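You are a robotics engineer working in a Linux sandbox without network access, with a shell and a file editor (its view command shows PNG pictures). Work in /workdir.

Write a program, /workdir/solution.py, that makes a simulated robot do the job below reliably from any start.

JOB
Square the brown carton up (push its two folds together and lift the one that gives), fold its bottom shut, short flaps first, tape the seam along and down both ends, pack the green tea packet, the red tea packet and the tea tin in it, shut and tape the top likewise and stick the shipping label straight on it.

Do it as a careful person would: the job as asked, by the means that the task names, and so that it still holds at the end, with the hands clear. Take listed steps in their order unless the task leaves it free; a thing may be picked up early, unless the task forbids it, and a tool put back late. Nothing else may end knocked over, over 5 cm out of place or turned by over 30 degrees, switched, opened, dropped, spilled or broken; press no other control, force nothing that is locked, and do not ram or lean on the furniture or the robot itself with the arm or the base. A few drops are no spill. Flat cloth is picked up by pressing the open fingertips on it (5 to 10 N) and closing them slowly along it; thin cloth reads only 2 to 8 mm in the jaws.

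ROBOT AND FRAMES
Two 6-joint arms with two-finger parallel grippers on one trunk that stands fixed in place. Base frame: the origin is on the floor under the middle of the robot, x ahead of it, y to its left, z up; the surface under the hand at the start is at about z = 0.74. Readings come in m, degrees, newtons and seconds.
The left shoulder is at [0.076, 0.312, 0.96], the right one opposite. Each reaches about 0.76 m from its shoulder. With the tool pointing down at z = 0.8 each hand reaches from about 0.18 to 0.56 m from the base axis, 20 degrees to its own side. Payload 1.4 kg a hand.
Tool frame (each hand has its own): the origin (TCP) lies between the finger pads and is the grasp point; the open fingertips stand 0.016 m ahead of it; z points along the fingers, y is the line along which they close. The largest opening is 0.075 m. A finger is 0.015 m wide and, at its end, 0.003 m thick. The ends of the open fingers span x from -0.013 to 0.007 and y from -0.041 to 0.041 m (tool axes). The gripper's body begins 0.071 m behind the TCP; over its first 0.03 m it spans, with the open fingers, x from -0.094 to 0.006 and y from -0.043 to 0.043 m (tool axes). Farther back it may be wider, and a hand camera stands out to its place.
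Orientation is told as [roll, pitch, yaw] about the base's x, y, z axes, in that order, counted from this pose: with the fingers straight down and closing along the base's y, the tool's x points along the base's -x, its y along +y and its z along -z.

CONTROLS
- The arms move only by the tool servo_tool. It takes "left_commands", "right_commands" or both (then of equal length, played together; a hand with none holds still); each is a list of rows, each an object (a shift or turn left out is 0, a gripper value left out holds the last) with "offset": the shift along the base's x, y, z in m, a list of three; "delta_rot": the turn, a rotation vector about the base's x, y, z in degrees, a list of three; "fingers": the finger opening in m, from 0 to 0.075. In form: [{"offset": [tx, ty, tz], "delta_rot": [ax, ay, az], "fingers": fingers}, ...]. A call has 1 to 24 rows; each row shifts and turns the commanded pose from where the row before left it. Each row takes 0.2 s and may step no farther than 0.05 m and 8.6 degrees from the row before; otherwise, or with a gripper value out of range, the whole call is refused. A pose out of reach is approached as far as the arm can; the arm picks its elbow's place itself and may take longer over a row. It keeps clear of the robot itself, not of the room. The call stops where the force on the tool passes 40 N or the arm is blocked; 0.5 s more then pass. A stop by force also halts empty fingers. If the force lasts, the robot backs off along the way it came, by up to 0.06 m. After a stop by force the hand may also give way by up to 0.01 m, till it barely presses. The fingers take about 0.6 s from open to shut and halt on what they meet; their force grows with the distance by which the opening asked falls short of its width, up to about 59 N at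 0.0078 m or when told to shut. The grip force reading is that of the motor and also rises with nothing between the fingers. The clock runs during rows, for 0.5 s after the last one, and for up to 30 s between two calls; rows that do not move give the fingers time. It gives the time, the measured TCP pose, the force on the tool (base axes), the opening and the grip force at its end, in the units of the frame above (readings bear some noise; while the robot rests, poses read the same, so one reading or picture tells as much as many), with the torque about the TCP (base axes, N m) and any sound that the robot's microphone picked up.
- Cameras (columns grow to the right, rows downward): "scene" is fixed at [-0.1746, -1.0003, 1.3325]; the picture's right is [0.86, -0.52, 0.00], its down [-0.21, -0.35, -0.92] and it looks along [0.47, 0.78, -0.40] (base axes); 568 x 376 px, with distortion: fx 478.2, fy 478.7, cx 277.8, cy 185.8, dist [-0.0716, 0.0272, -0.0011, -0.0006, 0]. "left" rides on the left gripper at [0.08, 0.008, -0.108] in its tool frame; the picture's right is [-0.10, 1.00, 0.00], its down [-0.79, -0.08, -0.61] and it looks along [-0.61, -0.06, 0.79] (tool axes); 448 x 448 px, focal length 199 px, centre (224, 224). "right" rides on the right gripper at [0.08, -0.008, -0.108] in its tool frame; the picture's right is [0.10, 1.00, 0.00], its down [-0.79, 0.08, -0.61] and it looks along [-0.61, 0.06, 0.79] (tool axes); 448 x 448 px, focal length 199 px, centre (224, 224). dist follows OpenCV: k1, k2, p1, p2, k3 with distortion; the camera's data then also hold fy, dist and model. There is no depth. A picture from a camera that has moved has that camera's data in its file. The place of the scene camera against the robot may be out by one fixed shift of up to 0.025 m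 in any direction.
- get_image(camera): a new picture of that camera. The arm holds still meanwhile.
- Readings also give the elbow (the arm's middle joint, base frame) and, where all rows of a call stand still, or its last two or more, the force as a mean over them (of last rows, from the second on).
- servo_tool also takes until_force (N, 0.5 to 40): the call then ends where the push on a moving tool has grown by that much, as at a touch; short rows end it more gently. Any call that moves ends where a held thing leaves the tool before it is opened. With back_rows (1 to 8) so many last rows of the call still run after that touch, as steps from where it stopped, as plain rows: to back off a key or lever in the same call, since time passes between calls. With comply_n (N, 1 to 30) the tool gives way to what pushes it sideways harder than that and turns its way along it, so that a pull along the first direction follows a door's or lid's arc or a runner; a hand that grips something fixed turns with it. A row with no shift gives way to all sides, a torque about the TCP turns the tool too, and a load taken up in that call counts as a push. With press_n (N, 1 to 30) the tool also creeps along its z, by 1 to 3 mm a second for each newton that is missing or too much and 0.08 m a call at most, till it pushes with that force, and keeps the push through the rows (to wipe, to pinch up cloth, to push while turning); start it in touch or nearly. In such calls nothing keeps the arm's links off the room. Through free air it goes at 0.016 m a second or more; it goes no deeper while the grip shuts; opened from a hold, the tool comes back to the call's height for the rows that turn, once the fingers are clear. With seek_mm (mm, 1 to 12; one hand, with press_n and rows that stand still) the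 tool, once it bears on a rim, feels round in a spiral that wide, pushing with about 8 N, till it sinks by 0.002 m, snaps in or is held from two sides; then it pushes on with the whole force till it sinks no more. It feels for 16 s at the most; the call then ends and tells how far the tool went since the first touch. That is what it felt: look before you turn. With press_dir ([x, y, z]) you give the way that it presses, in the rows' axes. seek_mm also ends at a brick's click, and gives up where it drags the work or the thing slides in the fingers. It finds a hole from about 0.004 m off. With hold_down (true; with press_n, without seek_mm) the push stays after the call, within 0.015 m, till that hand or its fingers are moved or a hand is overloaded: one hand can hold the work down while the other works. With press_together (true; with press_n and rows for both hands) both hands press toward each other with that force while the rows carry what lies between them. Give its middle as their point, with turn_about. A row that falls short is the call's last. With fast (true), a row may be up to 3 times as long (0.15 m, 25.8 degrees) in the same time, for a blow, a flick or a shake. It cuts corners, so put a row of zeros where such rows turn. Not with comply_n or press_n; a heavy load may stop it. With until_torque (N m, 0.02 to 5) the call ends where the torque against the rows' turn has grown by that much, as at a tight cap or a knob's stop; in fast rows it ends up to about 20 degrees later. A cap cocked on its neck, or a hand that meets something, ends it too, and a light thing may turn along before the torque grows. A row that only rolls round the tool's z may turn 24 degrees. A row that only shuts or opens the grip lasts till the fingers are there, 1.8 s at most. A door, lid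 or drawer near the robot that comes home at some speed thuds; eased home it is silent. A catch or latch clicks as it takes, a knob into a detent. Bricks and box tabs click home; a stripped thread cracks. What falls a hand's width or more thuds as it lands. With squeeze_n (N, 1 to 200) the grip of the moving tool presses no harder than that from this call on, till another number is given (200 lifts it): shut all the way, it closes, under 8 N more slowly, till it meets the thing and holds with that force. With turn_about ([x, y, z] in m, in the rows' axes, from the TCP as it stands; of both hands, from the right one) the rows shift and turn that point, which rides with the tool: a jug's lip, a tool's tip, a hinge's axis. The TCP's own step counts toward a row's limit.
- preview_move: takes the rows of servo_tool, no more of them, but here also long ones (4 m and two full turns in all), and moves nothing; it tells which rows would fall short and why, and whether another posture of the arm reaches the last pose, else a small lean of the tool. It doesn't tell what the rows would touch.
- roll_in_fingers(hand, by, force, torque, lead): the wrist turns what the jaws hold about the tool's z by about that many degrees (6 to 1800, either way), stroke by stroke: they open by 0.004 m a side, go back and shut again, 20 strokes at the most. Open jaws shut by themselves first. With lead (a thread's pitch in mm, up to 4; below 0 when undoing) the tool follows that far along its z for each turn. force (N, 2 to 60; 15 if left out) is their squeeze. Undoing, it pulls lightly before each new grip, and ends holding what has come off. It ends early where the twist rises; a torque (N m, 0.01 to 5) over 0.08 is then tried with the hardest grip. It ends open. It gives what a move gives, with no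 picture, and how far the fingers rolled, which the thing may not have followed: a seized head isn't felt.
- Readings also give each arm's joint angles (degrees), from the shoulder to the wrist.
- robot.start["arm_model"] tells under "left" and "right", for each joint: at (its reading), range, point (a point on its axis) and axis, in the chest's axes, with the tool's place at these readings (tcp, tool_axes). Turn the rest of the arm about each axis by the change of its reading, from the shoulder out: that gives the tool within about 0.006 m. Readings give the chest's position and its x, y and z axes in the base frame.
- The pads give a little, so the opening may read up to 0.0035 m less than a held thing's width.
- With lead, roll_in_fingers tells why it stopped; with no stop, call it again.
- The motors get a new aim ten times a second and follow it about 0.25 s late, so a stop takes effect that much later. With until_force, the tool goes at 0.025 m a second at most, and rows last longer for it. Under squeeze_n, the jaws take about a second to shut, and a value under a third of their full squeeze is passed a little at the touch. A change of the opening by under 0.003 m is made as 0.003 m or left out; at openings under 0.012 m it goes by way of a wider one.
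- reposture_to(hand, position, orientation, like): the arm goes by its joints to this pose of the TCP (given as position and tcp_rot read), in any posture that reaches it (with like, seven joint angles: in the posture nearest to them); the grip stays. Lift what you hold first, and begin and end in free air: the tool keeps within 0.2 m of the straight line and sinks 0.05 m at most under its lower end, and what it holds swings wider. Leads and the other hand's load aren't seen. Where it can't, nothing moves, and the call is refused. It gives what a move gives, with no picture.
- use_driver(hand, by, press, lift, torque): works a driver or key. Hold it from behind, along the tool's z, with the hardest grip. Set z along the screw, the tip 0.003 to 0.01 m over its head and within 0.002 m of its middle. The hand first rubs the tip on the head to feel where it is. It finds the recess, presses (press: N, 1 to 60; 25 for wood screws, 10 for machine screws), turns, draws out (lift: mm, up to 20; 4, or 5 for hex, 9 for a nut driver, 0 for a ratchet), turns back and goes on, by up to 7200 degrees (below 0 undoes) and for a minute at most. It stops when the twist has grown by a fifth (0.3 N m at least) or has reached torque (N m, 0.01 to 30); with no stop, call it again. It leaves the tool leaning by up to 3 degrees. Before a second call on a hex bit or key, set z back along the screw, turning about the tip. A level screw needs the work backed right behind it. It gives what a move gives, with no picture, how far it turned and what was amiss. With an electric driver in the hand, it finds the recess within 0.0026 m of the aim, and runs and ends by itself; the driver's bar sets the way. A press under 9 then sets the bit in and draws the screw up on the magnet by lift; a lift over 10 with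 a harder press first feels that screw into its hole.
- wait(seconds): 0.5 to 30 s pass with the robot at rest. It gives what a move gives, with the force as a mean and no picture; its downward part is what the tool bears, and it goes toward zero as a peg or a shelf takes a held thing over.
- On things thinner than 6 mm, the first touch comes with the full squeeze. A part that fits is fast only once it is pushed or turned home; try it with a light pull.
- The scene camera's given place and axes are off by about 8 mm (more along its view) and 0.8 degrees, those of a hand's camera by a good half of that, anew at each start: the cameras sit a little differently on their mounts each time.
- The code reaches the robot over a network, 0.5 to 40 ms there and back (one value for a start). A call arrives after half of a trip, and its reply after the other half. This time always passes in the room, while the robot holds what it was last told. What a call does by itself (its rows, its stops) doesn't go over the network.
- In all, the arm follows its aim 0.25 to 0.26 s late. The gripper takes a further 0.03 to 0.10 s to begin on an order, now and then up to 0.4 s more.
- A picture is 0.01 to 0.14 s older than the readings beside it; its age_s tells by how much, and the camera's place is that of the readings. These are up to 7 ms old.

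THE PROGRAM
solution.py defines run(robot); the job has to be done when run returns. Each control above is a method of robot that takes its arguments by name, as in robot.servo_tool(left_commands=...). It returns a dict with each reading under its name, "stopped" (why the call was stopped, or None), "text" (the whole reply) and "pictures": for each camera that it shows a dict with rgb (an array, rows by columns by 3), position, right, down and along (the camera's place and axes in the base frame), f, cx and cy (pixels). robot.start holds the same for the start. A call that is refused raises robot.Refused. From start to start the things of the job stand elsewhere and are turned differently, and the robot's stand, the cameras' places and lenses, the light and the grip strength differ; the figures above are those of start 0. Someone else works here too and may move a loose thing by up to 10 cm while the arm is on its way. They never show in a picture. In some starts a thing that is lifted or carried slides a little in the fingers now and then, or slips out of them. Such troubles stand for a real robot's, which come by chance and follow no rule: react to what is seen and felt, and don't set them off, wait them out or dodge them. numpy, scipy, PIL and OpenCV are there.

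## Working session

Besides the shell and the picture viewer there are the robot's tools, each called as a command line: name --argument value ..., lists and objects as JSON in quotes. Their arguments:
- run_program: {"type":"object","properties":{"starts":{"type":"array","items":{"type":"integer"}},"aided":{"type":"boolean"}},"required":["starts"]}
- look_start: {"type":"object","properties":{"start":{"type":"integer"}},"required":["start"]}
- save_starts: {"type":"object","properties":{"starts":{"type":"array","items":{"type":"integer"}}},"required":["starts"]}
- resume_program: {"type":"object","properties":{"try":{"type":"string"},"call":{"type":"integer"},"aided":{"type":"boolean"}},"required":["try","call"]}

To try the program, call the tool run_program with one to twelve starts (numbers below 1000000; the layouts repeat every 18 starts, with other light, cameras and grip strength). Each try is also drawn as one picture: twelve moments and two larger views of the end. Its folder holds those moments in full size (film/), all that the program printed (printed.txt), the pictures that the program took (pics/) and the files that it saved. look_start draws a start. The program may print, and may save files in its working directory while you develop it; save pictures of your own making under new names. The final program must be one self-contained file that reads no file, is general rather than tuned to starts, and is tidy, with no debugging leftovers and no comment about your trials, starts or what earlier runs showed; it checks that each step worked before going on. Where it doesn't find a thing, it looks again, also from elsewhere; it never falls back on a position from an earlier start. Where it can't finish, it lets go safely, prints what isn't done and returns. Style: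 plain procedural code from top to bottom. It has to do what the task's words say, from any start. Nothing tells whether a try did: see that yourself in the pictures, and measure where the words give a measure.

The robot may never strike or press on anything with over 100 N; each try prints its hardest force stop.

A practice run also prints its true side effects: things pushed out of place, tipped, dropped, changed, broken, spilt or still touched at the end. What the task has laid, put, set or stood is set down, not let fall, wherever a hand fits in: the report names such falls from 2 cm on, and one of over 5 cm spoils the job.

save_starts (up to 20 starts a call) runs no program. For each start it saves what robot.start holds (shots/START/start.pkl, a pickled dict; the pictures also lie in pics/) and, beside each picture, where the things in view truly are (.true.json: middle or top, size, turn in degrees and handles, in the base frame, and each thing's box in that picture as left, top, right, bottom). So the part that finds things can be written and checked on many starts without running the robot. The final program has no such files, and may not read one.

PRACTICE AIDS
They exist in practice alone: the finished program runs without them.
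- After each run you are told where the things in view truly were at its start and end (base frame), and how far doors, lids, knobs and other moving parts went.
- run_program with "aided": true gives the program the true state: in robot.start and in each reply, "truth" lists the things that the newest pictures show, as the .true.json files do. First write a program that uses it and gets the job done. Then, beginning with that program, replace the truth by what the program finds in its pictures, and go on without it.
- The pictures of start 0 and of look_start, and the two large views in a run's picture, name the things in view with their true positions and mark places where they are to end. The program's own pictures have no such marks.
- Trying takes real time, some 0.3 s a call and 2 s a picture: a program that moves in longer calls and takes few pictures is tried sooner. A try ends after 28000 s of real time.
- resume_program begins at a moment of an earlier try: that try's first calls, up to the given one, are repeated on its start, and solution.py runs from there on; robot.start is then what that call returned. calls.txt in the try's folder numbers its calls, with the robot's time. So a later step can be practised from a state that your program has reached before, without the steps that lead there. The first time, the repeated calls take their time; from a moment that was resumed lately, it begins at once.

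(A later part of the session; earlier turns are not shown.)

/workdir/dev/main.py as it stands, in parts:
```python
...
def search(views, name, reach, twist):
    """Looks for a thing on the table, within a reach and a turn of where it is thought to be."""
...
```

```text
truly, parts that move: brown carton left bottom flap turns from 90 (shut) to 0 (open) degrees: 0 at the start, 0 to 0 on the way, 0 at the end; brown carton front bottom flap turns from 90 (shut) to 0 (open) degrees: 0 at the start, 0 to 0.1 on the way, 0.1 at the end; brown carton left wall turns from 90 (shut) to 0 (open) degrees: 2 at the start, 2 to 2 on the way, 2 at the end; brown carton left top flap turns from 90 (shut) to 0 (open) degrees: 0 at the start, 0 to 0 on the way, 0 at the end; brown carton front top flap turns from 90 (shut) to 0 (open) degrees: 0 at the start, 0 to 0.1 on the way, 0.1 at the end; brown carton back bottom flap turns from 90 (shut) to 0 (open) degrees: 0 at the start, 0 to 0.5 on the way, 0.4 at the end; brown carton back wall turns from 90 (shut) to 0 (open) degrees: 178 at the start, 178 to 178 on the way, 178 at the end; brown carton right bottom flap turns from 90 (shut) to 0 (open) degrees: -0 at the start, -0.1 to -0 on the way, -0 at the end
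Traceback (most recent call last):
  File "/workdir/dev/hook.py", line 20, in run
    move(dict(right=aim(tw,0,-f*Z)),step=0.01); e=where('right')[0]-top; F=S.reply['right_contact_force']
    ~~~~^^^^^^^^^^^^^^^^^^^^^^^^^^^^^^^^^^^^^^
  File "/workdir/dev/main.py", line 766, in move
    raise Trouble(f"the arm was stopped: {stopped}")
main.Trouble: the arm was stopped: stopped in row 5 (right hand): the force on the tool passed its limit at 43 N (the readings are from after the stop); the commanded pose is now the measured one

start 3: the program ran to its end; ended at 183 s after 91 calls; force stops 0; side effects: order carton back bottom is still touched; picture: runs/078_start3/film.png
truly, at the start (base frame, m): brown carton middle [0.398, -0.2, 0.742], turned -82.0 degrees; tea packet middle [0.346, 0.146, 0.768], turned -90.0 degrees; brown carton inside top [0.353, -0.206, 0.818], turned -82.0 degrees; tea packet middle [0.346, -0.016, 0.768], turned -90.0 degrees; tea tin middle [0.346, 0.065, 0.768], turned -90.0 degrees; shipping label middle [0.516, 0.065, 0.823], turned -90.0 degrees; brown carton left bottom flap middle [0.309, -0.182, 0.748], turned to 0.0 degrees (shut 90.0, open 0.0); brown carton left wall middle [0.393, -0.17, 0.748], turned to 2.0 degrees (shut 90.0, open 0.0); brown carton front bottom flap middle [0.31, -0.212, 0.742], turned to 0.0 degrees (shut 90.0, open 0.0); brown carton left top flap middle [0.478, -0.159, 0.748], turned to 0.0 degrees (shut 90.0, open 0.0); parts board middle [0.446, 0.065, 0.744], turned -90.0 degrees; brown carton front top flap middle [0.486, -0.188, 0.742], turned to 0.0 degrees (shut 90.0, open 0.0); brown carton back bottom flap middle [0.33, -0.361, 0.751], turned to 0.0 degrees (shut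 90.0, open 0.0); brown carton back wall middle [0.418, -0.349, 0.751], turned to 178.0 degrees (shut 90.0, open 0.0); tea towel middle [0.429, 0.296, 0.768], its own corners [[0.437, 0.395, 0.749], [0.537, 0.352, 0.745], [0.493, 0.296, 0.775], [0.313, 0.304, 0.745]], 17% lying open; brown carton right bottom flap middle [0.338, -0.39, 0.744], turned to -0.0 degrees (shut 90.0, open 0.0)
truly, at the end (base frame, m): brown carton middle [0.389, -0.196, 0.75], turned -79.0 degrees; tea packet middle [0.346, 0.146, 0.768], turned -90.0 degrees; brown carton inside top [0.351, -0.204, 0.829], turned -79.0 degrees; tea packet middle [0.346, -0.016, 0.768], turned -90.0 degrees; tea tin middle [0.346, 0.065, 0.768], turned -90.0 degrees; shipping label middle [0.516, 0.065, 0.823], turned -90.0 degrees; brown carton back bottom flap middle [0.333, -0.36, 0.766], turned to 0.4 degrees (shut 90.0, open 0.0); brown carton right bottom flap middle [0.342, -0.389, 0.759], turned to 0.0 degrees (shut 90.0, open 0.0); brown carton back wall middle [0.42, -0.343, 0.761], turned to 177.2 degrees (shut 90.0, open 0.0); brown carton right wall middle [0.425, -0.373, 0.753], turned to 2.8 degrees (shut 90.0, open 0.0); brown carton front bottom flap middle [0.303, -0.214, 0.756], turned to 0.0 degrees (shut 90.0, open 0.0); brown carton right top flap middle [0.508, -0.356, 0.748], turned to 0.1 degrees (shut 90.0, open 0.0); brown carton back top flap middle [0.507, -0.325, 0.755], turned to 0.0 degrees (shut 90.0, open 0.0); brown carton left bottom flap middle [0.301, -0.183, 0.763], turned to 0.0 degrees (shut 90.0, open 0.0); brown carton left wall middle [0.384, -0.167, 0.757], turned to 2.8 degrees (shut 90.0, open 0.0); brown carton front top flap middle [0.476, -0.179, 0.744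], turned to 0.3 degrees (shut 90.0, open 0.0)
truly, parts that move: brown carton left bottom flap turns from 90 (shut) to 0 (open) degrees: 0 at the start, 0 to 0 on the way, 0 at the end; brown carton left wall turns from 90 (shut) to 0 (open) degrees: 2 at the start, 2 to 3 on the way, 2.8 at the end; brown carton front bottom flap turns from 90 (shut) to 0 (open) degrees: 0 at the start, 0 to 0 on the way, 0 at the end; brown carton left top flap turns from 90 (shut) to 0 (open) degrees: 0 at the start, 0 to 0 on the way, 0 at the end; brown carton front top flap turns from 90 (shut) to 0 (open) degrees: 0 at the start, 0 to 0.3 on the way, 0.3 at the end; brown carton back bottom flap turns from 90 (shut) to 0 (open) degrees: 0 at the start, 0 to 0.5 on the way, 0.4 at the end; brown carton back wall turns from 90 (shut) to 0 (open) degrees: 178 at the start, 177 to 178 on the way, 177.2 at the end; brown carton right bottom flap turns from 90 (shut) to 0 (open) degrees: -0 at the start, -0 to -0 on the way, 0 at the end

start 5: the program ran to its end; ended at 183 s after 86 calls; force stops 0; side effects: none; picture: runs/078_start5/film.png
truly, at the start (base frame, m): tea packet middle [0.38, 0.232, 0.768], turned -90.0 degrees; brown carton inside top [0.45, -0.124, 0.818], turned -83.0 degrees; tea packet middle [0.38, 0.07, 0.768], turned -90.0 degrees; tea tin middle [0.38, 0.151, 0.768], turned -90.0 degrees; shipping label middle [0.55, 0.151, 0.823], turned -90.0 degrees; brown carton left bottom flap middle [0.407, -0.099, 0.748], turned to 0.0 degrees (shut 90.0, open 0.0); brown carton front bottom flap middle [0.407, -0.129, 0.742], turned to 0.0 degrees (shut 90.0, open 0.0); parts board middle [0.48, 0.151, 0.744], turned -90.0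 degrees; brown carton left wall middle [0.491, -0.089, 0.748], turned to 2.0 degrees (shut 90.0, open 0.0); brown carton back bottom flap middle [0.424, -0.278, 0.751], turned to 0.0 degrees (shut 90.0, open 0.0); brown carton right bottom flap middle [0.431, -0.307, 0.744], turned to -0.0 degrees (shut 90.0, open 0.0); label feeder middle [0.576, 0.151, 0.785], turned -90.0 degrees; brown carton back wall middle [0.512, -0.267, 0.751], turned to 178.0 degrees (shut 90.0, open 0.0); brown carton left top flap middle [0.576, -0.079, 0.748], turned to 0.0 degrees (shut 90.0, open 0.0); brown carton right wall middle [0.516, -0.298, 0.744], turned to 2.0 degrees (shut 90.0, open 0.0); tea towel middle [0.479, 0.396, 0.768], its own corners [[0.487, 0.495, 0.749], [0.587, 0.452, 0.745], [0.543, 0.396, 0.775], [0.363, 0.404, 0.745]], 17% lying open
truly, at the end (base frame, m): brown carton middle [0.496, -0.119, 0.742], turned -84.0 degrees; tea packet middle [0.38, 0.232, 0.768], turned -90.0 degrees; brown carton inside top [0.451, -0.124, 0.818], turned -84.0 degrees; tea packet middle [0.38, 0.07, 0.768], turned -90.0 degrees; tea tin middle [0.38, 0.151, 0.768], turned -90.0 degrees; shipping label middle [0.55, 0.151, 0.823], turned -90.0 degrees; brown carton back bottom flap middle [0.423, -0.277, 0.751], turned to 0.4 degrees (shut 90.0, open 0.0); brown carton right bottom flap middle [0.43, -0.307, 0.744], turned to 0.0 degrees (shut 90.0, open 0.0); brown carton back wall middle [0.512, -0.268, 0.751], turned to 178.0 degrees (shut 90.0, open 0.0); brown carton right wall middle [0.515, -0.298, 0.744], turned to 2.0 degrees (shut 90.0, open 0.0); brown carton front bottom flap middle [0.407, -0.128, 0.742], turned to 0.1 degrees (shut 90.0, open 0.0); brown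 carton back top flap middle [0.6, -0.258, 0.751], turned to 0.0 degrees (shut 90.0, open 0.0); brown carton left bottom flap middle [0.408, -0.098, 0.748], turned to 0.0 degrees (shut 90.0, open 0.0); brown carton left wall middle [0.492, -0.089, 0.748], turned to 2.0 degrees (shut 90.0, open 0.0); brown carton front top flap middle [0.584, -0.109, 0.742], turned to -0.0 degrees (shut 90.0, open 0.0); red tape gun middle [0.502, -0.496, 0.777], turned 3.0 degrees
truly, parts that move: brown carton left bottom flap turns from 90 (shut) to 0 (open) degrees: 0 at the start, 0 to 0 on the way, 0 at the end; brown carton front bottom flap turns from 90 (shut) to 0 (open) degrees: 0 at the start, 0 to 0.1 on the way, 0.1 at the end; brown carton left wall turns from 90 (shut) to 0 (open) degrees: 2 at the start, 2 to 2 on the way, 2 at the end; brown carton back bottom flap turns from 90 (shut) to 0 (open) degrees: 0 at the start, 0 to 0.4 on the way, 0.4 at the end; brown carton right bottom flap turns from 90 (shut) to 0 (open) degrees: -0 at the start, -0 to 0.1 on the way, 0 at the end; brown carton back wall turns from 90 (shut) to 0 (open) degrees: 178 at the start, 178 to 178 on the way, 178 at the end; brown carton left top flap turns from 90 (shut) to 0 (open) degrees: 0 at the start, 0 to 0 on the way, 0 at the end; brown carton right wall turns from 90 (shut) to 0 (open) degrees: 2 at the start, 2 to 2 on the way, 2 at the end

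start 6: the program crashed; ended at 169 s after 80 calls; force stops 1, the hardest at 46 N; side effects: order carton back bottom is still touched; picture: runs/078_start6/film.png
truly, at the start (base frame, m): brown carton middle [0.396, -0.252, 0.742], turned -99.0 degrees; tea packet middle [0.332, 0.092, 0.768], turned -89.0 degrees; brown carton inside top [0.352, -0.246, 0.818], turned -99.0 degrees; tea packet middle [0.336, -0.07, 0.768], turned -89.0 degrees; tea tin middle [0.334, 0.011, 0.768], turned -89.0 degrees; shipping label middle [0.504, 0.015, 0.823], turned -89.0 degrees; brown carton left bottom flap middle [0.317, -0.21, 0.748], turned to 0.0 degrees (shut 90.0, open 0.0); brown carton front bottom flap middle [0.308, -0.239, 0.742], turned to 0.0 degrees (shut 90.0, open 0.0); brown carton left wall middle [0.4, -0.223, 0.748], turned to 2.0 degrees (shut 90.0, open 0.0); brown carton back bottom flap middle [0.285, -0.387, 0.751], turned to 0.0 degrees (shut 90.0, open 0.0); brown carton back wall middle [0.373, -0.401, 0.751], turned to 178.0 degrees (shut 90.0, open 0.0); brown carton left top flap middle [0.484, -0.235, 0.748], turned to 0.0 degrees (shut 90.0, open 0.0); brown carton front top flap middle [0.484, -0.266, 0.742], turned to 0.0 degrees (shut 90.0, open 0.0); tea towel middle [0.429, 0.246, 0.768], its own corners [[0.437, 0.345, 0.749], [0.537, 0.303, 0.745], [0.493, 0.246, 0.775], [0.313, 0.254, 0.745]], 17% lying open; brown carton back top flap middle [0.461, -0.414, 0.751], turned to 0.0 degrees (shut 90.0, open 0.0); washing tub middle [0.446, 0.265, 0.77], turned -90.0 degrees
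truly, at the end (base frame, m): brown carton middle [0.398, -0.251, 0.745], turned -99.0 degrees; tea packet middle [0.332, 0.092, 0.768], turned -89.0 degrees; brown carton inside top [0.354, -0.246, 0.822], turned -99.0 degrees; tea packet middle [0.336, -0.07, 0.768], turned -89.0 degrees; tea tin middle [0.334, 0.011, 0.768], turned -89.0 degrees; shipping label middle [0.504, 0.015, 0.823], turned -89.0 degrees; brown carton back bottom flap middle [0.287, -0.385, 0.749], turned to 0.4 degrees (shut 90.0, open 0.0); brown carton right bottom flap middle [0.286, -0.415, 0.742], turned to 0.0 degrees (shut 90.0, open 0.0); brown carton back wall middle [0.375, -0.399, 0.749], turned to 178.0 degrees (shut 90.0, open 0.0); brown carton front bottom flap middle [0.311, -0.237, 0.745], turned to 0.0 degrees (shut 90.0, open 0.0); brown carton back top flap middle [0.463, -0.413, 0.749], turned to 0.0 degrees (shut 90.0, open 0.0); brown carton left bottom flap middle [0.319, -0.208, 0.753], turned to 0.0 degrees (shut 90.0, open 0.0); brown carton left wall middle [0.403, -0.221, 0.753], turned to 2.0 degrees (shut 90.0, open 0.0); brown carton front top flap middle [0.486, -0.265, 0.745], turned to -0.0 degrees (shut 90.0, open 0.0); brown carton left top flap middle [0.487, -0.235, 0.753], turned to 0.0 degrees (shut 90.0, open 0.0); parts board middle [0.45, -0.639, 0.744], turned -91.0 degrees
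truly, parts that move: brown carton left bottom flap turns from 90 (shut) to 0 (open) degrees: 0 at the start, 0 to 0 on the way, 0 at the end; brown carton front bottom flap turns from 90 (shut) to 0 (open) degrees: 0 at the start, 0 to 0 on the way, 0 at the end; brown carton left wall turns from 90 (shut) to 0 (open) degrees: 2 at the start, 2 to 2 on the way, 2 at the end; brown carton back bottom flap turns from 90 (shut) to 0 (open) degrees: 0 at the start, 0 to 0.5 on the way, 0.4 at the end; brown carton back wall turns from 90 (shut) to 0 (open) degrees: 178 at the start, 178 to 178 on the way, 178 at the end; brown carton left top flap turns from 90 (shut) to 0 (open) degrees: 0 at the start, 0 to 0 on the way, 0 at the end; brown carton front top flap turns from 90 (shut) to 0 (open) degrees: 0 at the start, 0 to 0 on the way, -0 at the end; brown carton back top flap turns from 90 (shut) to 0 (open) degrees: 0 at the start, 0 to 0 on the way, 0 at the end
Traceback (most recent call last):
  File "/workdir/dev/hook.py", line 20, in run
    move(dict(right=aim(tw,0,-f*Z)),step=0.01); e=where('right')[0]-top; F=S.reply['right_contact_force']
    ~~~~^^^^^^^^^^^^^^^^^^^^^^^^^^^^^^^^^^^^^^
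  File "/workdir/dev/main.py", line 766, in move
    raise Trouble(f"the arm was stopped: {stopped}")
main.Trouble: the arm was stopped: stopped in row 10 (right hand): the force on the tool passed its limit at 46 N (the readings are from after the stop); the commanded pose is now the measured one

start 7: the program ran to its end; ended at 179 s after 100 calls; force stops 0; side effects: none; picture: runs/078_start7/film.png
truly, at the start (base frame, m): brown carton middle [0.418, -0.145, 0.742], turned -108.0 degrees; tea packet middle [0.29, 0.197, 0.768], turned -90.0 degrees; brown carton inside top [0.376, -0.132, 0.818], turned -108.0 degrees; tea packet middle [0.29, 0.035, 0.768], turned -90.0 degrees; tea tin middle [0.29, 0.116, 0.768], turned -90.0 degrees; shipping label middle [0.46, 0.116, 0.823], turned -90.0 degrees; brown carton left bottom flap middle [0.347, -0.091, 0.748], turned to 0.0 degrees (shut 90.0, open 0.0); brown carton front bottom flap middle [0.334, -0.118, 0.742], turned to 0.0 degrees (shut 90.0, open 0.0); parts board middle [0.39, 0.116, 0.744], turned -90.0 degrees; brown carton left wall middle [0.428, -0.117, 0.748], turned to 2.0 degrees (shut 90.0, open 0.0); label feeder middle [0.486, 0.116, 0.785], turned -90.0 degrees; brown carton back bottom flap middle [0.288, -0.261, 0.751], turned to 0.0 degrees (shut 90.0, open 0.0); brown carton back wall middle [0.373, -0.288, 0.751], turned to 178.0 degrees (shut 90.0, open 0.0); brown carton left top flap middle [0.508, -0.142, 0.748], turned to 0.0 degrees (shut 90.0, open 0.0); brown carton right bottom flap middle [0.283, -0.291, 0.744], turned to -0.0 degrees (shut 90.0, open 0.0); brown carton front top flap middle [0.503, -0.172, 0.742], turned to 0.0 degrees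 (shut 90.0, open 0.0)
truly, at the end (base frame, m): tea packet middle [0.29, 0.197, 0.768], turned -90.0 degrees; brown carton inside top [0.382, -0.116, 0.818], turned -108.0 degrees; tea packet middle [0.29, 0.035, 0.768], turned -90.0 degrees; tea tin middle [0.29, 0.116, 0.768], turned -90.0 degrees; shipping label middle [0.46, 0.116, 0.823], turned -90.0 degrees; brown carton back bottom flap middle [0.295, -0.245, 0.751], turned to 0.4 degrees (shut 90.0, open 0.0); brown carton right bottom flap middle [0.29, -0.275, 0.744], turned to -0.0 degrees (shut 90.0, open 0.0); brown carton back wall middle [0.38, -0.272, 0.751], turned to 178.0 degrees (shut 90.0, open 0.0); brown carton right wall middle [0.371, -0.301, 0.744], turned to 2.0 degrees (shut 90.0, open 0.0); brown carton front bottom flap middle [0.34, -0.102, 0.742], turned to 0.2 degrees (shut 90.0, open 0.0); brown carton right top flap middle [0.452, -0.326, 0.744], turned to 0.0 degrees (shut 90.0, open 0.0); brown carton back top flap middle [0.465, -0.299, 0.751], turned to 0.0 degrees (shut 90.0, open 0.0); brown carton left bottom flap middle [0.353, -0.075, 0.748], turned to 0.0 degrees (shut 90.0, open 0.0); brown carton left wall middle [0.434, -0.1, 0.748], turned to 2.0 degrees (shut 90.0, open 0.0); brown carton front top flap middle [0.51, -0.156, 0.742], turned to 0.1 degrees (shut 90.0, open 0.0); brown carton left top flap middle [0.515, -0.126, 0.748], turned to 0.0 degrees (shut 90.0, open 0.0)
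truly, parts that move: brown carton left bottom flap turns from 90 (shut) to 0 (open) degrees: 0 at the start, 0 to 0 on the way, 0 at the end; brown carton front bottom flap turns from 90 (shut) to 0 (open) degrees: 0 at the start, 0 to 0.3 on the way, 0.2 at the end; brown carton left wall turns from 90 (shut) to 0 (open) degrees: 2 at the start, 2 to 2 on the way, 2 at the end; brown carton back bottom flap turns from 90 (shut) to 0 (open) degrees: 0 at the start, 0 to 0.5 on the way, 0.4 at the end; brown carton back wall turns from 90 (shut) to 0 (open) degrees: 178 at the start, 178 to 178 on the way, 178 at the end; brown carton left top flap turns from 90 (shut) to 0 (open) degrees: 0 at the start, 0 to 0 on the way, 0 at the end; brown carton right bottom flap turns from 90 (shut) to 0 (open) degrees: -0 at the start, -0 to 0.3 on the way, -0 at the end; brown carton front top flap turns from 90 (shut) to 0 (open) degrees: 0 at the start, 0 to 0.1 on the way, 0.1 at the end

start 8: the program ran to its end; ended at 188 s after 95 calls; force stops 0; side effects: none; picture: runs/078_start8/film.png
truly, at the start (base frame, m): tea packet middle [0.396, 0.246, 0.768], turned -90.0 degrees; brown carton inside top [0.398, -0.123, 0.818], turned -95.0 degrees; tea packet middle [0.396, 0.084, 0.768], turned -90.0 degrees; tea tin middle [0.396, 0.165, 0.768], turned -90.0 degrees; shipping label middle [0.566, 0.165, 0.823], turned -90.0 degrees; brown carton left bottom flap middle [0.361, -0.089, 0.748], turned to 0.0 degrees (shut 90.0, open 0.0); brown carton front bottom flap middle [0.354, -0.119, 0.742], turned to 0.0 degrees (shut 90.0, open 0.0); brown carton left wall middle [0.445, -0.097, 0.748], turned to 2.0 degrees (shut 90.0, open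 0.0); brown carton back bottom flap middle [0.34, -0.268, 0.751], turned to 0.0 degrees (shut 90.0, open 0.0); parts board middle [0.496, 0.165, 0.744], turned -90.0 degrees; brown carton back wall middle [0.429, -0.276, 0.751], turned to 178.0 degrees (shut 90.0, open 0.0); brown carton left top flap middle [0.53, -0.105, 0.748], turned to 0.0 degrees (shut 90.0, open 0.0); label feeder middle [0.592, 0.165, 0.785], turned -90.0 degrees; brown carton front top flap middle [0.531, -0.136, 0.742], turned to 0.0 degrees (shut 90.0, open 0.0); tea towel middle [0.479, 0.396, 0.768], its own corners [[0.487, 0.495, 0.749], [0.587, 0.452, 0.745], [0.543, 0.396, 0.775], [0.363, 0.404, 0.745]], 17% lying open; brown carton back top flap middle [0.517, -0.285, 0.751], turned to 0.0 degrees (shut 90.0, open 0.0)
truly, at the end (base frame, m): brown carton middle [0.452, -0.093, 0.742], turned -84.0 degrees; tea packet middle [0.396, 0.246, 0.768], turned -90.0 degrees; brown carton inside top [0.408, -0.098, 0.818], turned -84.0 degrees; tea packet middle [0.396, 0.084, 0.768], turned -90.0 degrees; tea tin middle [0.396, 0.165, 0.768], turned -90.0 degrees; shipping label middle [0.566, 0.165, 0.823], turned -90.0 degrees; brown carton back bottom flap middle [0.381, -0.252, 0.751], turned to 0.4 degrees (shut 90.0, open 0.0); brown carton right bottom flap middle [0.388, -0.282, 0.744], turned to -0.0 degrees (shut 90.0, open 0.0); brown carton back wall middle [0.469, -0.242, 0.751], turned to 178.0 degrees (shut 90.0, open 0.0); brown carton front bottom flap middle [0.364, -0.103, 0.742], turned to 0.0 degrees (shut 90.0, open 0.0); brown carton left bottom flap middle [0.364, -0.073, 0.748], turned to 0.0 degrees (shut 90.0, open 0.0); brown carton back top flap middle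 [0.557, -0.232, 0.751], turned to 0.0 degrees (shut 90.0, open 0.0); brown carton left wall middle [0.449, -0.063, 0.748], turned to 2.0 degrees (shut 90.0, open 0.0); parts board middle [0.499, -0.498, 0.744], turned -87.0 degrees; brown carton front top flap middle [0.54, -0.083, 0.742], turned to -0.0 degrees (shut 90.0, open 0.0); red tape gun middle [0.497, -0.495, 0.777], turned 3.0 degrees
truly, parts that move: brown carton left bottom flap turns from 90 (shut) to 0 (open) degrees: 0 at the start, 0 to 0 on the way, 0 at the end; brown carton front bottom flap turns from 90 (shut) to 0 (open) degrees: 0 at the start, 0 to 0 on the way, 0 at the end; brown carton left wall turns from 90 (shut) to 0 (open) degrees: 2 at the start, 2 to 2 on the way, 2 at the end; brown carton back bottom flap turns from 90 (shut) to 0 (open) degrees: 0 at the start, 0 to 0.7 on the way, 0.4 at the end; brown carton back wall turns from 90 (shut) to 0 (open) degrees: 178 at the start, 178 to 178 on the way, 178 at the end; brown carton left top flap turns from 90 (shut) to 0 (open) degrees: 0 at the start, 0 to 0 on the way, 0 at the end; brown carton front top flap turns from 90 (shut) to 0 (open) degrees: 0 at the start, 0 to 0 on the way, -0 at the end; brown carton back top flap turns from 90 (shut) to 0 (open) degrees: 0 at the start, 0 to 0 on the way, 0 at the end

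start 9: the program ran to its end; ended at 187 s after 94 calls; force stops 0; side effects: order carton back bottom is still touched; picture: runs/078_start9/film.png
truly, at the start (base frame, m): tea packet middle [0.606, -0.044, 0.768], turned 82.0 degrees; brown carton inside top [0.449, -0.223, 0.818], turned -85.0 degrees; tea packet middle [0.628, 0.116, 0.768], turned 82.0 degrees; tea tin middle [0.617, 0.036, 0.768], turned 82.0 degrees; shipping label middle [0.449, 0.06, 0.823], turned 82.0 degrees; brown carton left bottom flap middle [0.406, -0.197, 0.748], turned to 0.0 degrees (shut 90.0, open 0.0); brown carton front bottom flap middle [0.405, -0.227, 0.742], turned to 0.0 degrees (shut 90.0, open 0.0); brown carton left wall middle [0.491, -0.19, 0.748], turned to 2.0 degrees (shut 90.0, open 0.0); brown carton back bottom flap middle [0.418, -0.377, 0.751], turned to 0.0 degrees (shut 90.0, open 0.0); brown carton right bottom flap middle [0.425, -0.406, 0.744], turned to -0.0 degrees (shut 90.0, open 0.0); brown carton back wall middle [0.507, -0.369, 0.751], turned to 178.0 degrees (shut 90.0, open 0.0); tea towel middle [0.529, 0.296, 0.768], its own corners [[0.537, 0.395, 0.749], [0.637, 0.352, 0.745], [0.593, 0.296, 0.775], [0.413, 0.304, 0.745]], 17% lying open; brown carton left top flap middle [0.576, -0.182, 0.748], turned to 0.0 degrees (shut 90.0, open 0.0); brown carton right wall middle [0.509, -0.399, 0.744], turned to 2.0 degrees (shut 90.0, open 0.0); brown carton front top flap middle [0.582, -0.212, 0.742], turned to 0.0 degrees (shut 90.0, open 0.0); label feeder middle [0.423, 0.063, 0.785], turned 82.0 degrees
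truly, at the end (base frame, m): brown carton middle [0.492, -0.222, 0.747], turned -84.0 degrees; tea packet middle [0.606, -0.044, 0.768], turned 82.0 degrees; brown carton inside top [0.447, -0.223, 0.824], turned -84.0 degrees; shipping label middle [0.449, 0.06, 0.823], turned 82.0 degrees; brown carton back bottom flap middle [0.419, -0.379, 0.768], turned to 0.4 degrees (shut 90.0, open 0.0); brown carton right bottom flap middle [0.426, -0.409, 0.761], turned to -0.0 degrees (shut 90.0, open 0.0); brown carton back wall middle [0.507, -0.37, 0.768], turned to 176.1 degrees (shut 90.0, open 0.0); brown carton right wall middle [0.51, -0.401, 0.76], turned to 3.9 degrees (shut 90.0, open 0.0); brown carton front bottom flap middle [0.403, -0.231, 0.747], turned to 0.1 degrees (shut 90.0, open 0.0); brown carton left bottom flap middle [0.404, -0.2, 0.755], turned to -0.0 degrees (shut 90.0, open 0.0); brown carton back top flap middle [0.596, -0.361, 0.768], turned to 0.0 degrees (shut 90.0, open 0.0); brown carton right top flap middle [0.595, -0.392, 0.76], turned to 0.0 degrees (shut 90.0, open 0.0); brown carton left wall middle [0.489, -0.191, 0.754], turned to 3.9 degrees (shut 90.0, open 0.0); brown carton front top flap middle [0.58, -0.213, 0.747], turned to 0.1 degrees (shut 90.0, open 0.0); brown carton left top flap middle [0.573, -0.183, 0.754], turned to 0.0 degrees (shut 90.0, open 0.0); red tape gun middle [0.533, -0.599, 0.777], turned 7.0 degrees
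truly, parts that move: brown carton left bottom flap turns from 90 (shut) to 0 (open) degrees: 0 at the start, 0 to 0 on the way, -0 at the end; brown carton front bottom flap turns from 90 (shut) to 0 (open) degrees: 0 at the start, 0 to 0.1 on the way, 0.1 at the end; brown carton left wall turns from 90 (shut) to 0 (open) degrees: 2 at the start, 2 to 3.9 on the way, 3.9 at the end; brown carton back bottom flap turns from 90 (shut) to 0 (open) degrees: 0 at the start, 0 to 0.4 on the way, 0.4 at the end; brown carton right bottom flap turns from 90 (shut) to 0 (open) degrees: -0 at the start, -0 to -0 on the way, -0 at the end; brown carton back wall turns from 90 (shut) to 0 (open) degrees: 178 at the start, 176.1 to 178 on the way, 176.1 at the end; brown carton left top flap turns from 90 (shut) to 0 (open) degrees: 0 at the start, 0 to 0 on the way, 0 at the end; brown carton right wall turns from 90 (shut) to 0 (open) degrees: 2 at the start, 2 to 3.9 on the way, 3.9 at the end

start 10: the program crashed; ended at 176 s after 87 calls; force stops 1, the hardest at 48 N; side effects: order carton back bottom is still touched; picture: runs/078_start10/film.png
truly, at the start (base frame, m): tea packet middle [0.332, 0.192, 0.768], turned -93.0 degrees; brown carton inside top [0.418, -0.137, 0.818], turned -106.0 degrees; tea packet middle [0.323, 0.03, 0.768], turned -93.0 degrees; tea tin middle [0.328, 0.111, 0.768], turned -93.0 degrees; shipping label middle [0.497, 0.101, 0.823], turned -93.0 degrees; brown carton front bottom flap middle [0.375, -0.125, 0.742], turned to 0.0 degrees (shut 90.0, open 0.0); brown carton left bottom flap middle [0.387, -0.097, 0.748], turned to 0.0 degrees (shut 90.0, open 0.0); brown carton back bottom flap middle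 [0.335, -0.269, 0.751], turned to 0.0 degrees (shut 90.0, open 0.0); parts board middle [0.427, 0.105, 0.744], turned -93.0 degrees; brown carton left wall middle [0.469, -0.12, 0.748], turned to 2.0 degrees (shut 90.0, open 0.0); brown carton right bottom flap middle [0.33, -0.299, 0.744], turned to -0.0 degrees (shut 90.0, open 0.0); label feeder middle [0.523, 0.1, 0.785], turned -93.0 degrees; brown carton back wall middle [0.42, -0.293, 0.751], turned to 178.0 degrees (shut 90.0, open 0.0); brown carton right wall middle [0.412, -0.322, 0.744], turned to 2.0 degrees (shut 90.0, open 0.0); tea towel middle [0.429, 0.346, 0.768], its own corners [[0.437, 0.445, 0.749], [0.537, 0.403, 0.745], [0.493, 0.346, 0.775], [0.313, 0.354, 0.745]], 17% lying open; brown carton left top flap middle [0.55, -0.142, 0.748], turned to 0.0 degrees (shut 90.0, open 0.0)
truly, at the end (base frame, m): brown carton middle [0.465, -0.148, 0.745], turned -107.0 degrees; tea packet middle [0.332, 0.192, 0.768], turned -93.0 degrees; brown carton inside top [0.421, -0.138, 0.822], turned -107.0 degrees; tea packet middle [0.323, 0.03, 0.768], turned -93.0 degrees; tea tin middle [0.328, 0.111, 0.768], turned -93.0 degrees; brown carton back bottom flap middle [0.336, -0.266, 0.749], turned to 0.4 degrees (shut 90.0, open 0.0); brown carton right bottom flap middle [0.332, -0.296, 0.742], turned to 0.0 degrees (shut 90.0, open 0.0); brown carton back wall middle [0.422, -0.292, 0.749], turned to 178.0 degrees (shut 90.0, open 0.0); brown carton right wall middle [0.413, -0.321, 0.742], turned to 2.0 degrees (shut 90.0, open 0.0); brown carton front bottom flap middle [0.38, -0.122, 0.745], turned to 0.1 degrees (shut 90.0, open 0.0); brown carton right top flap middle [0.494, -0.345, 0.742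], turned to 0.0 degrees (shut 90.0, open 0.0); brown carton back top flap middle [0.507, -0.317, 0.749], turned to 0.0 degrees (shut 90.0, open 0.0); brown carton left bottom flap middle [0.392, -0.095, 0.753], turned to 0.0 degrees (shut 90.0, open 0.0); brown carton left wall middle [0.473, -0.119, 0.753], turned to 2.0 degrees (shut 90.0, open 0.0); brown carton front top flap middle [0.55, -0.174, 0.746], turned to -0.0 degrees (shut 90.0, open 0.0); brown carton left top flap middle [0.555, -0.144, 0.753], turned to 0.0 degrees (shut 90.0, open 0.0)
truly, parts that move: brown carton front bottom flap turns from 90 (shut) to 0 (open) degrees: 0 at the start, 0 to 0.1 on the way, 0.1 at the end; brown carton left bottom flap turns from 90 (shut) to 0 (open) degrees: 0 at the start, 0 to 0 on the way, 0 at the end; brown carton back bottom flap turns from 90 (shut) to 0 (open) degrees: 0 at the start, 0 to 0.5 on the way, 0.4 at the end; brown carton left wall turns from 90 (shut) to 0 (open) degrees: 2 at the start, 2 to 2 on the way, 2 at the end; brown carton right bottom flap turns from 90 (shut) to 0 (open) degrees: -0 at the start, -0 to -0 on the way, 0 at the end; brown carton back wall turns from 90 (shut) to 0 (open) degrees: 178 at the start, 178 to 178 on the way, 178 at the end; brown carton right wall turns from 90 (shut) to 0 (open) degrees: 2 at the start, 2 to 2 on the way, 2 at the end; brown carton left top flap turns from 90 (shut) to 0 (open) degrees: 0 at the start, 0 to 0 on the way, 0 at the end
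Traceback (most recent call last):
  File "/workdir/dev/hook.py", line 21, in run
    move(*[dict(right=aim(tw,0,-f*Z+s*0.25*f*d)) for s in (1,1,-1,-1,1,1,0)]); wait(2); e2=where('right')[0]-top
    ~~~~^^^^^^^^^^^^^^^^^^^^^^^^^^^^^^^^^^^^^^^^^^^^^^^^^^^^^^^^^^^^^^^^^^^^^
  File "/workdir/dev/main.py", line 766, in move
    raise Trouble(f"the arm was stopped: {stopped}")
main.Trouble: the arm was stopped: stopped in row 2 (right hand): the force on the tool passed its limit at 48 N (the readings are from after the stop); the commanded pose is now the measured one

start 11: the program crashed; ended at 139 s after 66 calls; force stops 1, the hardest at 43 N; side effects: order carton back bottom is still touched; picture: runs/078_start11/film.png
truly, at the start (base frame, m): tea packet middle [0.428, 0.192, 0.768], turned -88.0 degrees; brown carton inside top [0.468, -0.143, 0.818], turned -85.0 degrees; tea packet middle [0.433, 0.03, 0.768], turned -88.0 degrees; tea tin middle [0.43, 0.111, 0.768], turned -88.0 degrees; shipping label middle [0.6, 0.116, 0.823], turned -88.0 degrees; brown carton left bottom flap middle [0.425, -0.117, 0.748], turned to 0.0 degrees (shut 90.0, open 0.0); brown carton front bottom flap middle [0.424, -0.147, 0.742], turned to 0.0 degrees (shut 90.0, open 0.0); brown carton left wall middle [0.509, -0.109, 0.748], turned to 2.0 degrees (shut 90.0, open 0.0); brown carton back bottom flap middle [0.437, -0.297, 0.751], turned to 0.0 degrees (shut 90.0, open 0.0); tea towel middle [0.529, 0.346, 0.768], its own corners [[0.537, 0.445, 0.749], [0.637, 0.403, 0.745], [0.593, 0.346, 0.775], [0.413, 0.354, 0.745]], 17% lying open; washing tub middle [0.546, 0.365, 0.77], turned -90.0 degrees; brown carton right bottom flap middle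 [0.443, -0.326, 0.744], turned to -0.0 degrees (shut 90.0, open 0.0); brown carton back wall middle [0.525, -0.289, 0.751], turned to 178.0 degrees (shut 90.0, open 0.0); brown carton left top flap middle [0.594, -0.102, 0.748], turned to 0.0 degrees (shut 90.0, open 0.0); brown carton right wall middle [0.528, -0.319, 0.744], turned to 2.0 degrees (shut 90.0, open 0.0); brown carton front top flap middle [0.601, -0.132, 0.742], turned to 0.0 degrees (shut 90.0, open 0.0)
truly, at the end (base frame, m): brown carton middle [0.515, -0.135, 0.745], turned -83.0 degrees; tea packet middle [0.428, 0.192, 0.768], turned -88.0 degrees; brown carton inside top [0.471, -0.143, 0.822], turned -83.0 degrees; tea packet middle [0.433, 0.03, 0.768], turned -88.0 degrees; tea tin middle [0.43, 0.111, 0.768], turned -88.0 degrees; shipping label middle [0.6, 0.116, 0.823], turned -88.0 degrees; brown carton back bottom flap middle [0.445, -0.295, 0.749], turned to 0.4 degrees (shut 90.0, open 0.0); brown carton right bottom flap middle [0.452, -0.324, 0.742], turned to -0.0 degrees (shut 90.0, open 0.0); brown carton back wall middle [0.533, -0.284, 0.749], turned to 178.0 degrees (shut 90.0, open 0.0); brown carton right wall middle [0.536, -0.314, 0.742], turned to 2.0 degrees (shut 90.0, open 0.0); brown carton front bottom flap middle [0.427, -0.146, 0.745], turned to 0.1 degrees (shut 90.0, open 0.0); brown carton left bottom flap middle [0.427, -0.116, 0.753], turned to 0.0 degrees (shut 90.0, open 0.0); brown carton back top flap middle [0.621, -0.274, 0.749], turned to 0.0 degrees (shut 90.0, open 0.0); brown carton right top flap middle [0.621, -0.304, 0.742], turned to 0.0 degrees (shut 90.0, open 0.0); brown carton left wall middle [0.511, -0.106, 0.753], turned to 2.0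 degrees (shut 90.0, open 0.0); brown carton front top flap middle [0.603, -0.125, 0.745], turned to -0.0 degrees (shut 90.0, open 0.0)
truly, parts that move: brown carton left bottom flap turns from 90 (shut) to 0 (open) degrees: 0 at the start, 0 to 0 on the way, 0 at the end; brown carton front bottom flap turns from 90 (shut) to 0 (open) degrees: 0 at the start, 0 to 0.1 on the way, 0.1 at the end; brown carton left wall turns from 90 (shut) to 0 (open) degrees: 2 at the start, 2 to 2 on the way, 2 at the end; brown carton back bottom flap turns from 90 (shut) to 0 (open) degrees: 0 at the start, 0 to 0.5 on the way, 0.4 at the end; brown carton right bottom flap turns from 90 (shut) to 0 (open) degrees: -0 at the start, -0 to -0 on the way, -0 at the end; brown carton back wall turns from 90 (shut) to 0 (open) degrees: 178 at the start, 178 to 178 on the way, 178 at the end; brown carton left top flap turns from 90 (shut) to 0 (open) degrees: 0 at the start, 0 to 0 on the way, 0 at the end; brown carton right wall turns from 90 (shut) to 0 (open) degrees: 2 at the start, 2 to 2 on the way, 2 at the end
Traceback (most recent call last):
  File "/workdir/dev/hook.py", line 20, in run
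    move(dict(right=aim(tw,0,-f*Z)),step=0.01); e=where('right')[0]-top; F=S.reply['right_contact_force']
    ~~~~^^^^^^^^^^^^^^^^^^^^^^^^^^^^^^^^^^^^^^
  File "/workdir/dev/main.py", line 766, in move
    raise Trouble(f"the arm was stopped: {stopped}")
main.Trouble: the arm was stopped: stopped in row 6 (right hand): the force on the tool passed its limit at 43 N (the readings are from after the stop); the commanded pose is now the measured one

start 4: the program ran to its end; ended at 188 s after 95 calls; force stops 0; side effects: none; picture: runs/078_start4/film.png
truly, at the start (base frame, m): tea packet middle [0.468, 0.041, 0.768], turned -87.0 degrees; brown carton inside top [0.496, -0.276, 0.818], turned -103.0 degrees; tea packet middle [0.476, -0.121, 0.768], turned -87.0 degrees; tea tin middle [0.472, -0.04, 0.768], turned -87.0 degrees; shipping label middle [0.642, -0.032, 0.823], turned -87.0 degrees; brown carton left bottom flap middle [0.463, -0.238, 0.748], turned to 0.0 degrees (shut 90.0, open 0.0); brown carton front bottom flap middle [0.453, -0.266, 0.742], turned to 0.0 degrees (shut 90.0, open 0.0); brown carton back bottom flap middle [0.42, -0.413, 0.751], turned to 0.0 degrees (shut 90.0, open 0.0); brown carton left wall middle [0.546, -0.257, 0.748], turned to 2.0 degrees (shut 90.0, open 0.0); brown carton right bottom flap middle [0.417, -0.443, 0.744], turned to -0.0 degrees (shut 90.0, open 0.0); brown carton back wall middle [0.506, -0.432, 0.751], turned to 178.0 degrees (shut 90.0, open 0.0); brown carton right wall middle [0.5, -0.462, 0.744], turned to 2.0 degrees (shut 90.0, open 0.0); brown carton left top flap middle [0.629, -0.275, 0.748], turned to 0.0 degrees (shut 90.0, open 0.0); tea towel middle [0.579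, 0.196, 0.768], its own corners [[0.587, 0.295, 0.749], [0.687, 0.252, 0.745], [0.643, 0.196, 0.775], [0.463, 0.204, 0.745]], 17% lying open; brown carton front top flap middle [0.626, -0.305, 0.742], turned to 0.0 degrees (shut 90.0, open 0.0); parts board middle [0.572, -0.035, 0.744], turned -87.0 degrees
truly, at the end (base frame, m): brown carton middle [0.561, -0.28, 0.742], turned -100.0 degrees; tea packet middle [0.468, 0.041, 0.768], turned -87.0 degrees; brown carton inside top [0.518, -0.272, 0.818], turned -100.0 degrees; tea packet middle [0.476, -0.121, 0.768], turned -87.0 degrees; tea tin middle [0.472, -0.04, 0.768], turned -87.0 degrees; shipping label middle [0.642, -0.032, 0.823], turned -87.0 degrees; brown carton back bottom flap middle [0.447, -0.412, 0.751], turned to 0.5 degrees (shut 90.0, open 0.0); brown carton right bottom flap middle [0.446, -0.442, 0.744], turned to -0.0 degrees (shut 90.0, open 0.0); brown carton back wall middle [0.535, -0.427, 0.751], turned to 178.0 degrees (shut 90.0, open 0.0); brown carton right wall middle [0.529, -0.457, 0.744], turned to 2.0 degrees (shut 90.0, open 0.0); brown carton front bottom flap middle [0.474, -0.264, 0.742], turned to 0.1 degrees (shut 90.0, open 0.0); brown carton left bottom flap middle [0.483, -0.235, 0.748], turned to -0.0 degrees (shut 90.0, open 0.0); brown carton right top flap middle [0.613, -0.472, 0.744], turned to 0.1 degrees (shut 90.0, open 0.0); brown carton back top flap middle [0.622, -0.443, 0.751], turned to 0.0 degrees (shut 90.0, open 0.0); brown carton left wall middle [0.567, -0.25, 0.748], turned to 2.0 degrees (shut 90.0, open 0.0); brown carton front top flap middle [0.649, -0.296, 0.742], turned to -0.0 degrees (shut 90.0, open 0.0)
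truly, parts that move: brown carton left bottom flap turns from 90 (shut) to 0 (open) degrees: 0 at the start, 0 to 0 on the way, -0 at the end; brown carton front bottom flap turns from 90 (shut) to 0 (open) degrees: 0 at the start, 0 to 0.1 on the way, 0.1 at the end; brown carton back bottom flap turns from 90 (shut) to 0 (open) degrees: 0 at the start, 0 to 0.6 on the way, 0.5 at the end; brown carton left wall turns from 90 (shut) to 0 (open) degrees: 2 at the start, 2 to 2 on the way, 2 at the end; brown carton right bottom flap turns from 90 (shut) to 0 (open) degrees: -0 at the start, -0.1 to -0 on the way, -0 at the end; brown carton back wall turns from 90 (shut) to 0 (open) degrees: 178 at the start, 178 to 178 on the way, 178 at the end; brown carton right wall turns from 90 (shut) to 0 (open) degrees: 2 at the start, 2 to 2 on the way, 2 at the end; brown carton left top flap turns from 90 (shut) to 0 (open) degrees: 0 at the start, 0 to 0 on the way, 0 at the end
```

```bash
cd /workdir; for r in runs/078_start*; do echo "$(basename $r) $(grep -h case $r/notes.txt | cut -d']' -f2)"; grep -h "\] f " $r/notes.txt | python3 -c "
import sys,re
for l in sys.stdin:
    m=re.search(r'f (\d+) \[(.*?)\] \[(.*?)\] \[(.*?)\] up \[(.*?)\] \((.*?)\)',l)
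    print('  f%s z%s F%s z2 %s up %s cz%s'%(m[1],m[2].split()[2],m[3].split()[2],m[4].split()[2],m[5].split()[2],m[6].split()[2]),end=';') if m else print('?',end='')
print()"; done
```

```text
078_start0  case 52 70 30
  f8 z-1.8 F14.9 z2 -1.3 up -1. cz746;  f11 z-1.8 F17.7 z2 -1.5 up -0. cz746;  f14 z-3.3 F20.5 z2 -3.2 up -0. cz746;  f17 z-3.5 F22.8 z2 -3.5 up -2. cz746;  f20 z-3.8 F25.9 z2 -4. up 3. cz746;  f24 z-5.3 F29.9 z2 -5.3 up -5. cz746;
078_start1  case 52 90 10
  f8 z-2.8 F10.9 z2 -2.5 up -1. cz746;  f11 z-3.4 F13.1 z2 -3.3 up 2. cz746;  f14 z-4. F16.0 z2 -3.8 up -1. cz746;  f17 z-5.3 F20.4 z2 -5. up -0. cz746;  f20 z-5.8 F24.7 z2 -5.5 up 1. cz746;  f24 z-6.8 F25.3 z2 -6.6 up -1. cz765;  f28 z-10. F29.7 z2 -7.6 up -0. cz768;
078_start10  case 20 0 -40
  f8 z1.5 F21.1 z2 1.4 up 1. cz746;  f11 z0.7 F28.9 z2 0.7 up 0. cz746;  f14 z-0.1 F31.1 z2 0.8 up 1. cz746;  f17 z-2.3 F34.1 z2 -2.5 up -1. cz746;  f20 z-2.5 F34.3 z2 -3. up -0. cz746;  f24 z-3.2 F35.9 z2 -3.3 up 0. cz746;
078_start11  case 45 0 -40
  f8 z2.6 F10.6 z2 2.7 up -1. cz746;  f11 z1.8 F12.2 z2 1.9 up -1. cz746;  f14 z-3.2 F35.9 z2 1.1 up -1. cz746;
078_start2  case 40 70 20
  f8 z-2.4 F17.5 z2 -1.6 up 0. cz746;  f11 z-2.8 F21.6 z2 -2.3 up -1. cz746;
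078_start3  case 60 70 50
  f8 z-0.1 F13.6 z2 0.1 up -2. cz746;  f11 z-0.4 F18.8 z2 -0.2 up -1. cz746;  f14 z-0.9 F22.2 z2 -1.6 up -2. cz755;  f17 z-2.5 F25.1 z2 -2.2 up -4. cz754;  f20 z-2.4 F29.1 z2 -2.2 up -1. cz755;  f24 z-4. F32.0 z2 -3.2 up 1. cz756;  f28 z-6.1 F34.7 z2 -3.5 up -1. cz755;
078_start4  case 60 90 0
  f8 z-3.5 F7.8 z2 -3.6 up 1. cz746;  f11 z-4.1 F14.9 z2 -3.8 up 2. cz746;  f14 z-5.2 F16.3 z2 -5.1 up 3. cz746;  f17 z-6.3 F20.8 z2 -6.2 up -5. cz746;  f20 z-6.8 F22.5 z2 -7.1 up -3. cz746;  f24 z-7.4 F26.8 z2 -7.8 up -1. cz746;  f28 z-10.7 F27.6 z2 -8.5 up -0. cz746;
078_start5  case 52 0 -40
  f8 z3. F11.0 z2 3.4 up -0. cz746;  f11 z2.3 F12.7 z2 2.3 up -0. cz746;  f14 z1.4 F16.1 z2 1.4 up 0. cz746;  f17 z0.1 F17.5 z2 0.9 up 2. cz746;  f20 z-1.2 F21.3 z2 -0.5 up -0. cz746;  f24 z-3.7 F23.0 z2 -1.3 up 2. cz746;  f28 z-5.3 F25.6 z2 -4.6 up -1. cz746;
078_start6  case 52 40 40
  f8 z1.8 F16.2 z2 2.1 up -2. cz746;  f11 z1.2 F21.7 z2 1.4 up -0. cz746;  f14 z0.6 F26.4 z2 1.1 up 1. cz746;  f17 z0.2 F27.9 z2 0.8 up 0. cz746;  f20 z-1.3 F31.7 z2 0.1 up 0. cz746;  f24 z-2.9 F37.1 z2 -2.5 up -1. cz746;
078_start7  case 30 70 60
  f8 z-1.9 F18.2 z2 -1.6 up -1. cz746;  f11 z-2.3 F23.4 z2 -2.4 up 2. cz746;  f14 z-5. F30.8 z2 -2.6 up 0. cz746;  f17 z-3.8 F30.2 z2 -2.8 up 2. cz747;  f20 z-3. F25.2 z2 -2.8 up 9. cz746;  f24 z-1.1 F3.0 z2 -0.7 up 13. cz746;  f28 z2.6 F2.2 z2 2.7 up 19. cz746;
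078_start8  case 45 100 30
  f8 z-0.9 F15.0 z2 -0.7 up -2. cz746;  f11 z-1.5 F18.3 z2 -1.2 up -1. cz746;  f14 z-2.1 F21.6 z2 -1.8 up 1. cz746;  f17 z-3.1 F26.9 z2 -3.2 up -2. cz746;  f20 z-3.6 F28.2 z2 -3.5 up -1. cz746;  f24 z-6.9 F30.3 z2 -4.4 up -1. cz746;  f28 z-7.5 F33.9 z2 -5.8 up -0. cz746;
078_start9  case 52 70 -40
  f8 z0.3 F11.4 z2 0.7 up 2. cz746;  f11 z-1.4 F15.1 z2 -1.1 up 2. cz746;  f14 z-2.6 F19.8 z2 -2.8 up 3. cz746;  f17 z-3.9 F23.1 z2 -3.9 up -3. cz755;  f20 z-3.8 F19.3 z2 -4.8 up -1. cz756;  f24 z-8. F24.2 z2 -5.8 up 1. cz758;  f28 z-9. F32.5 z2 -6.9 up -3. cz755;
```

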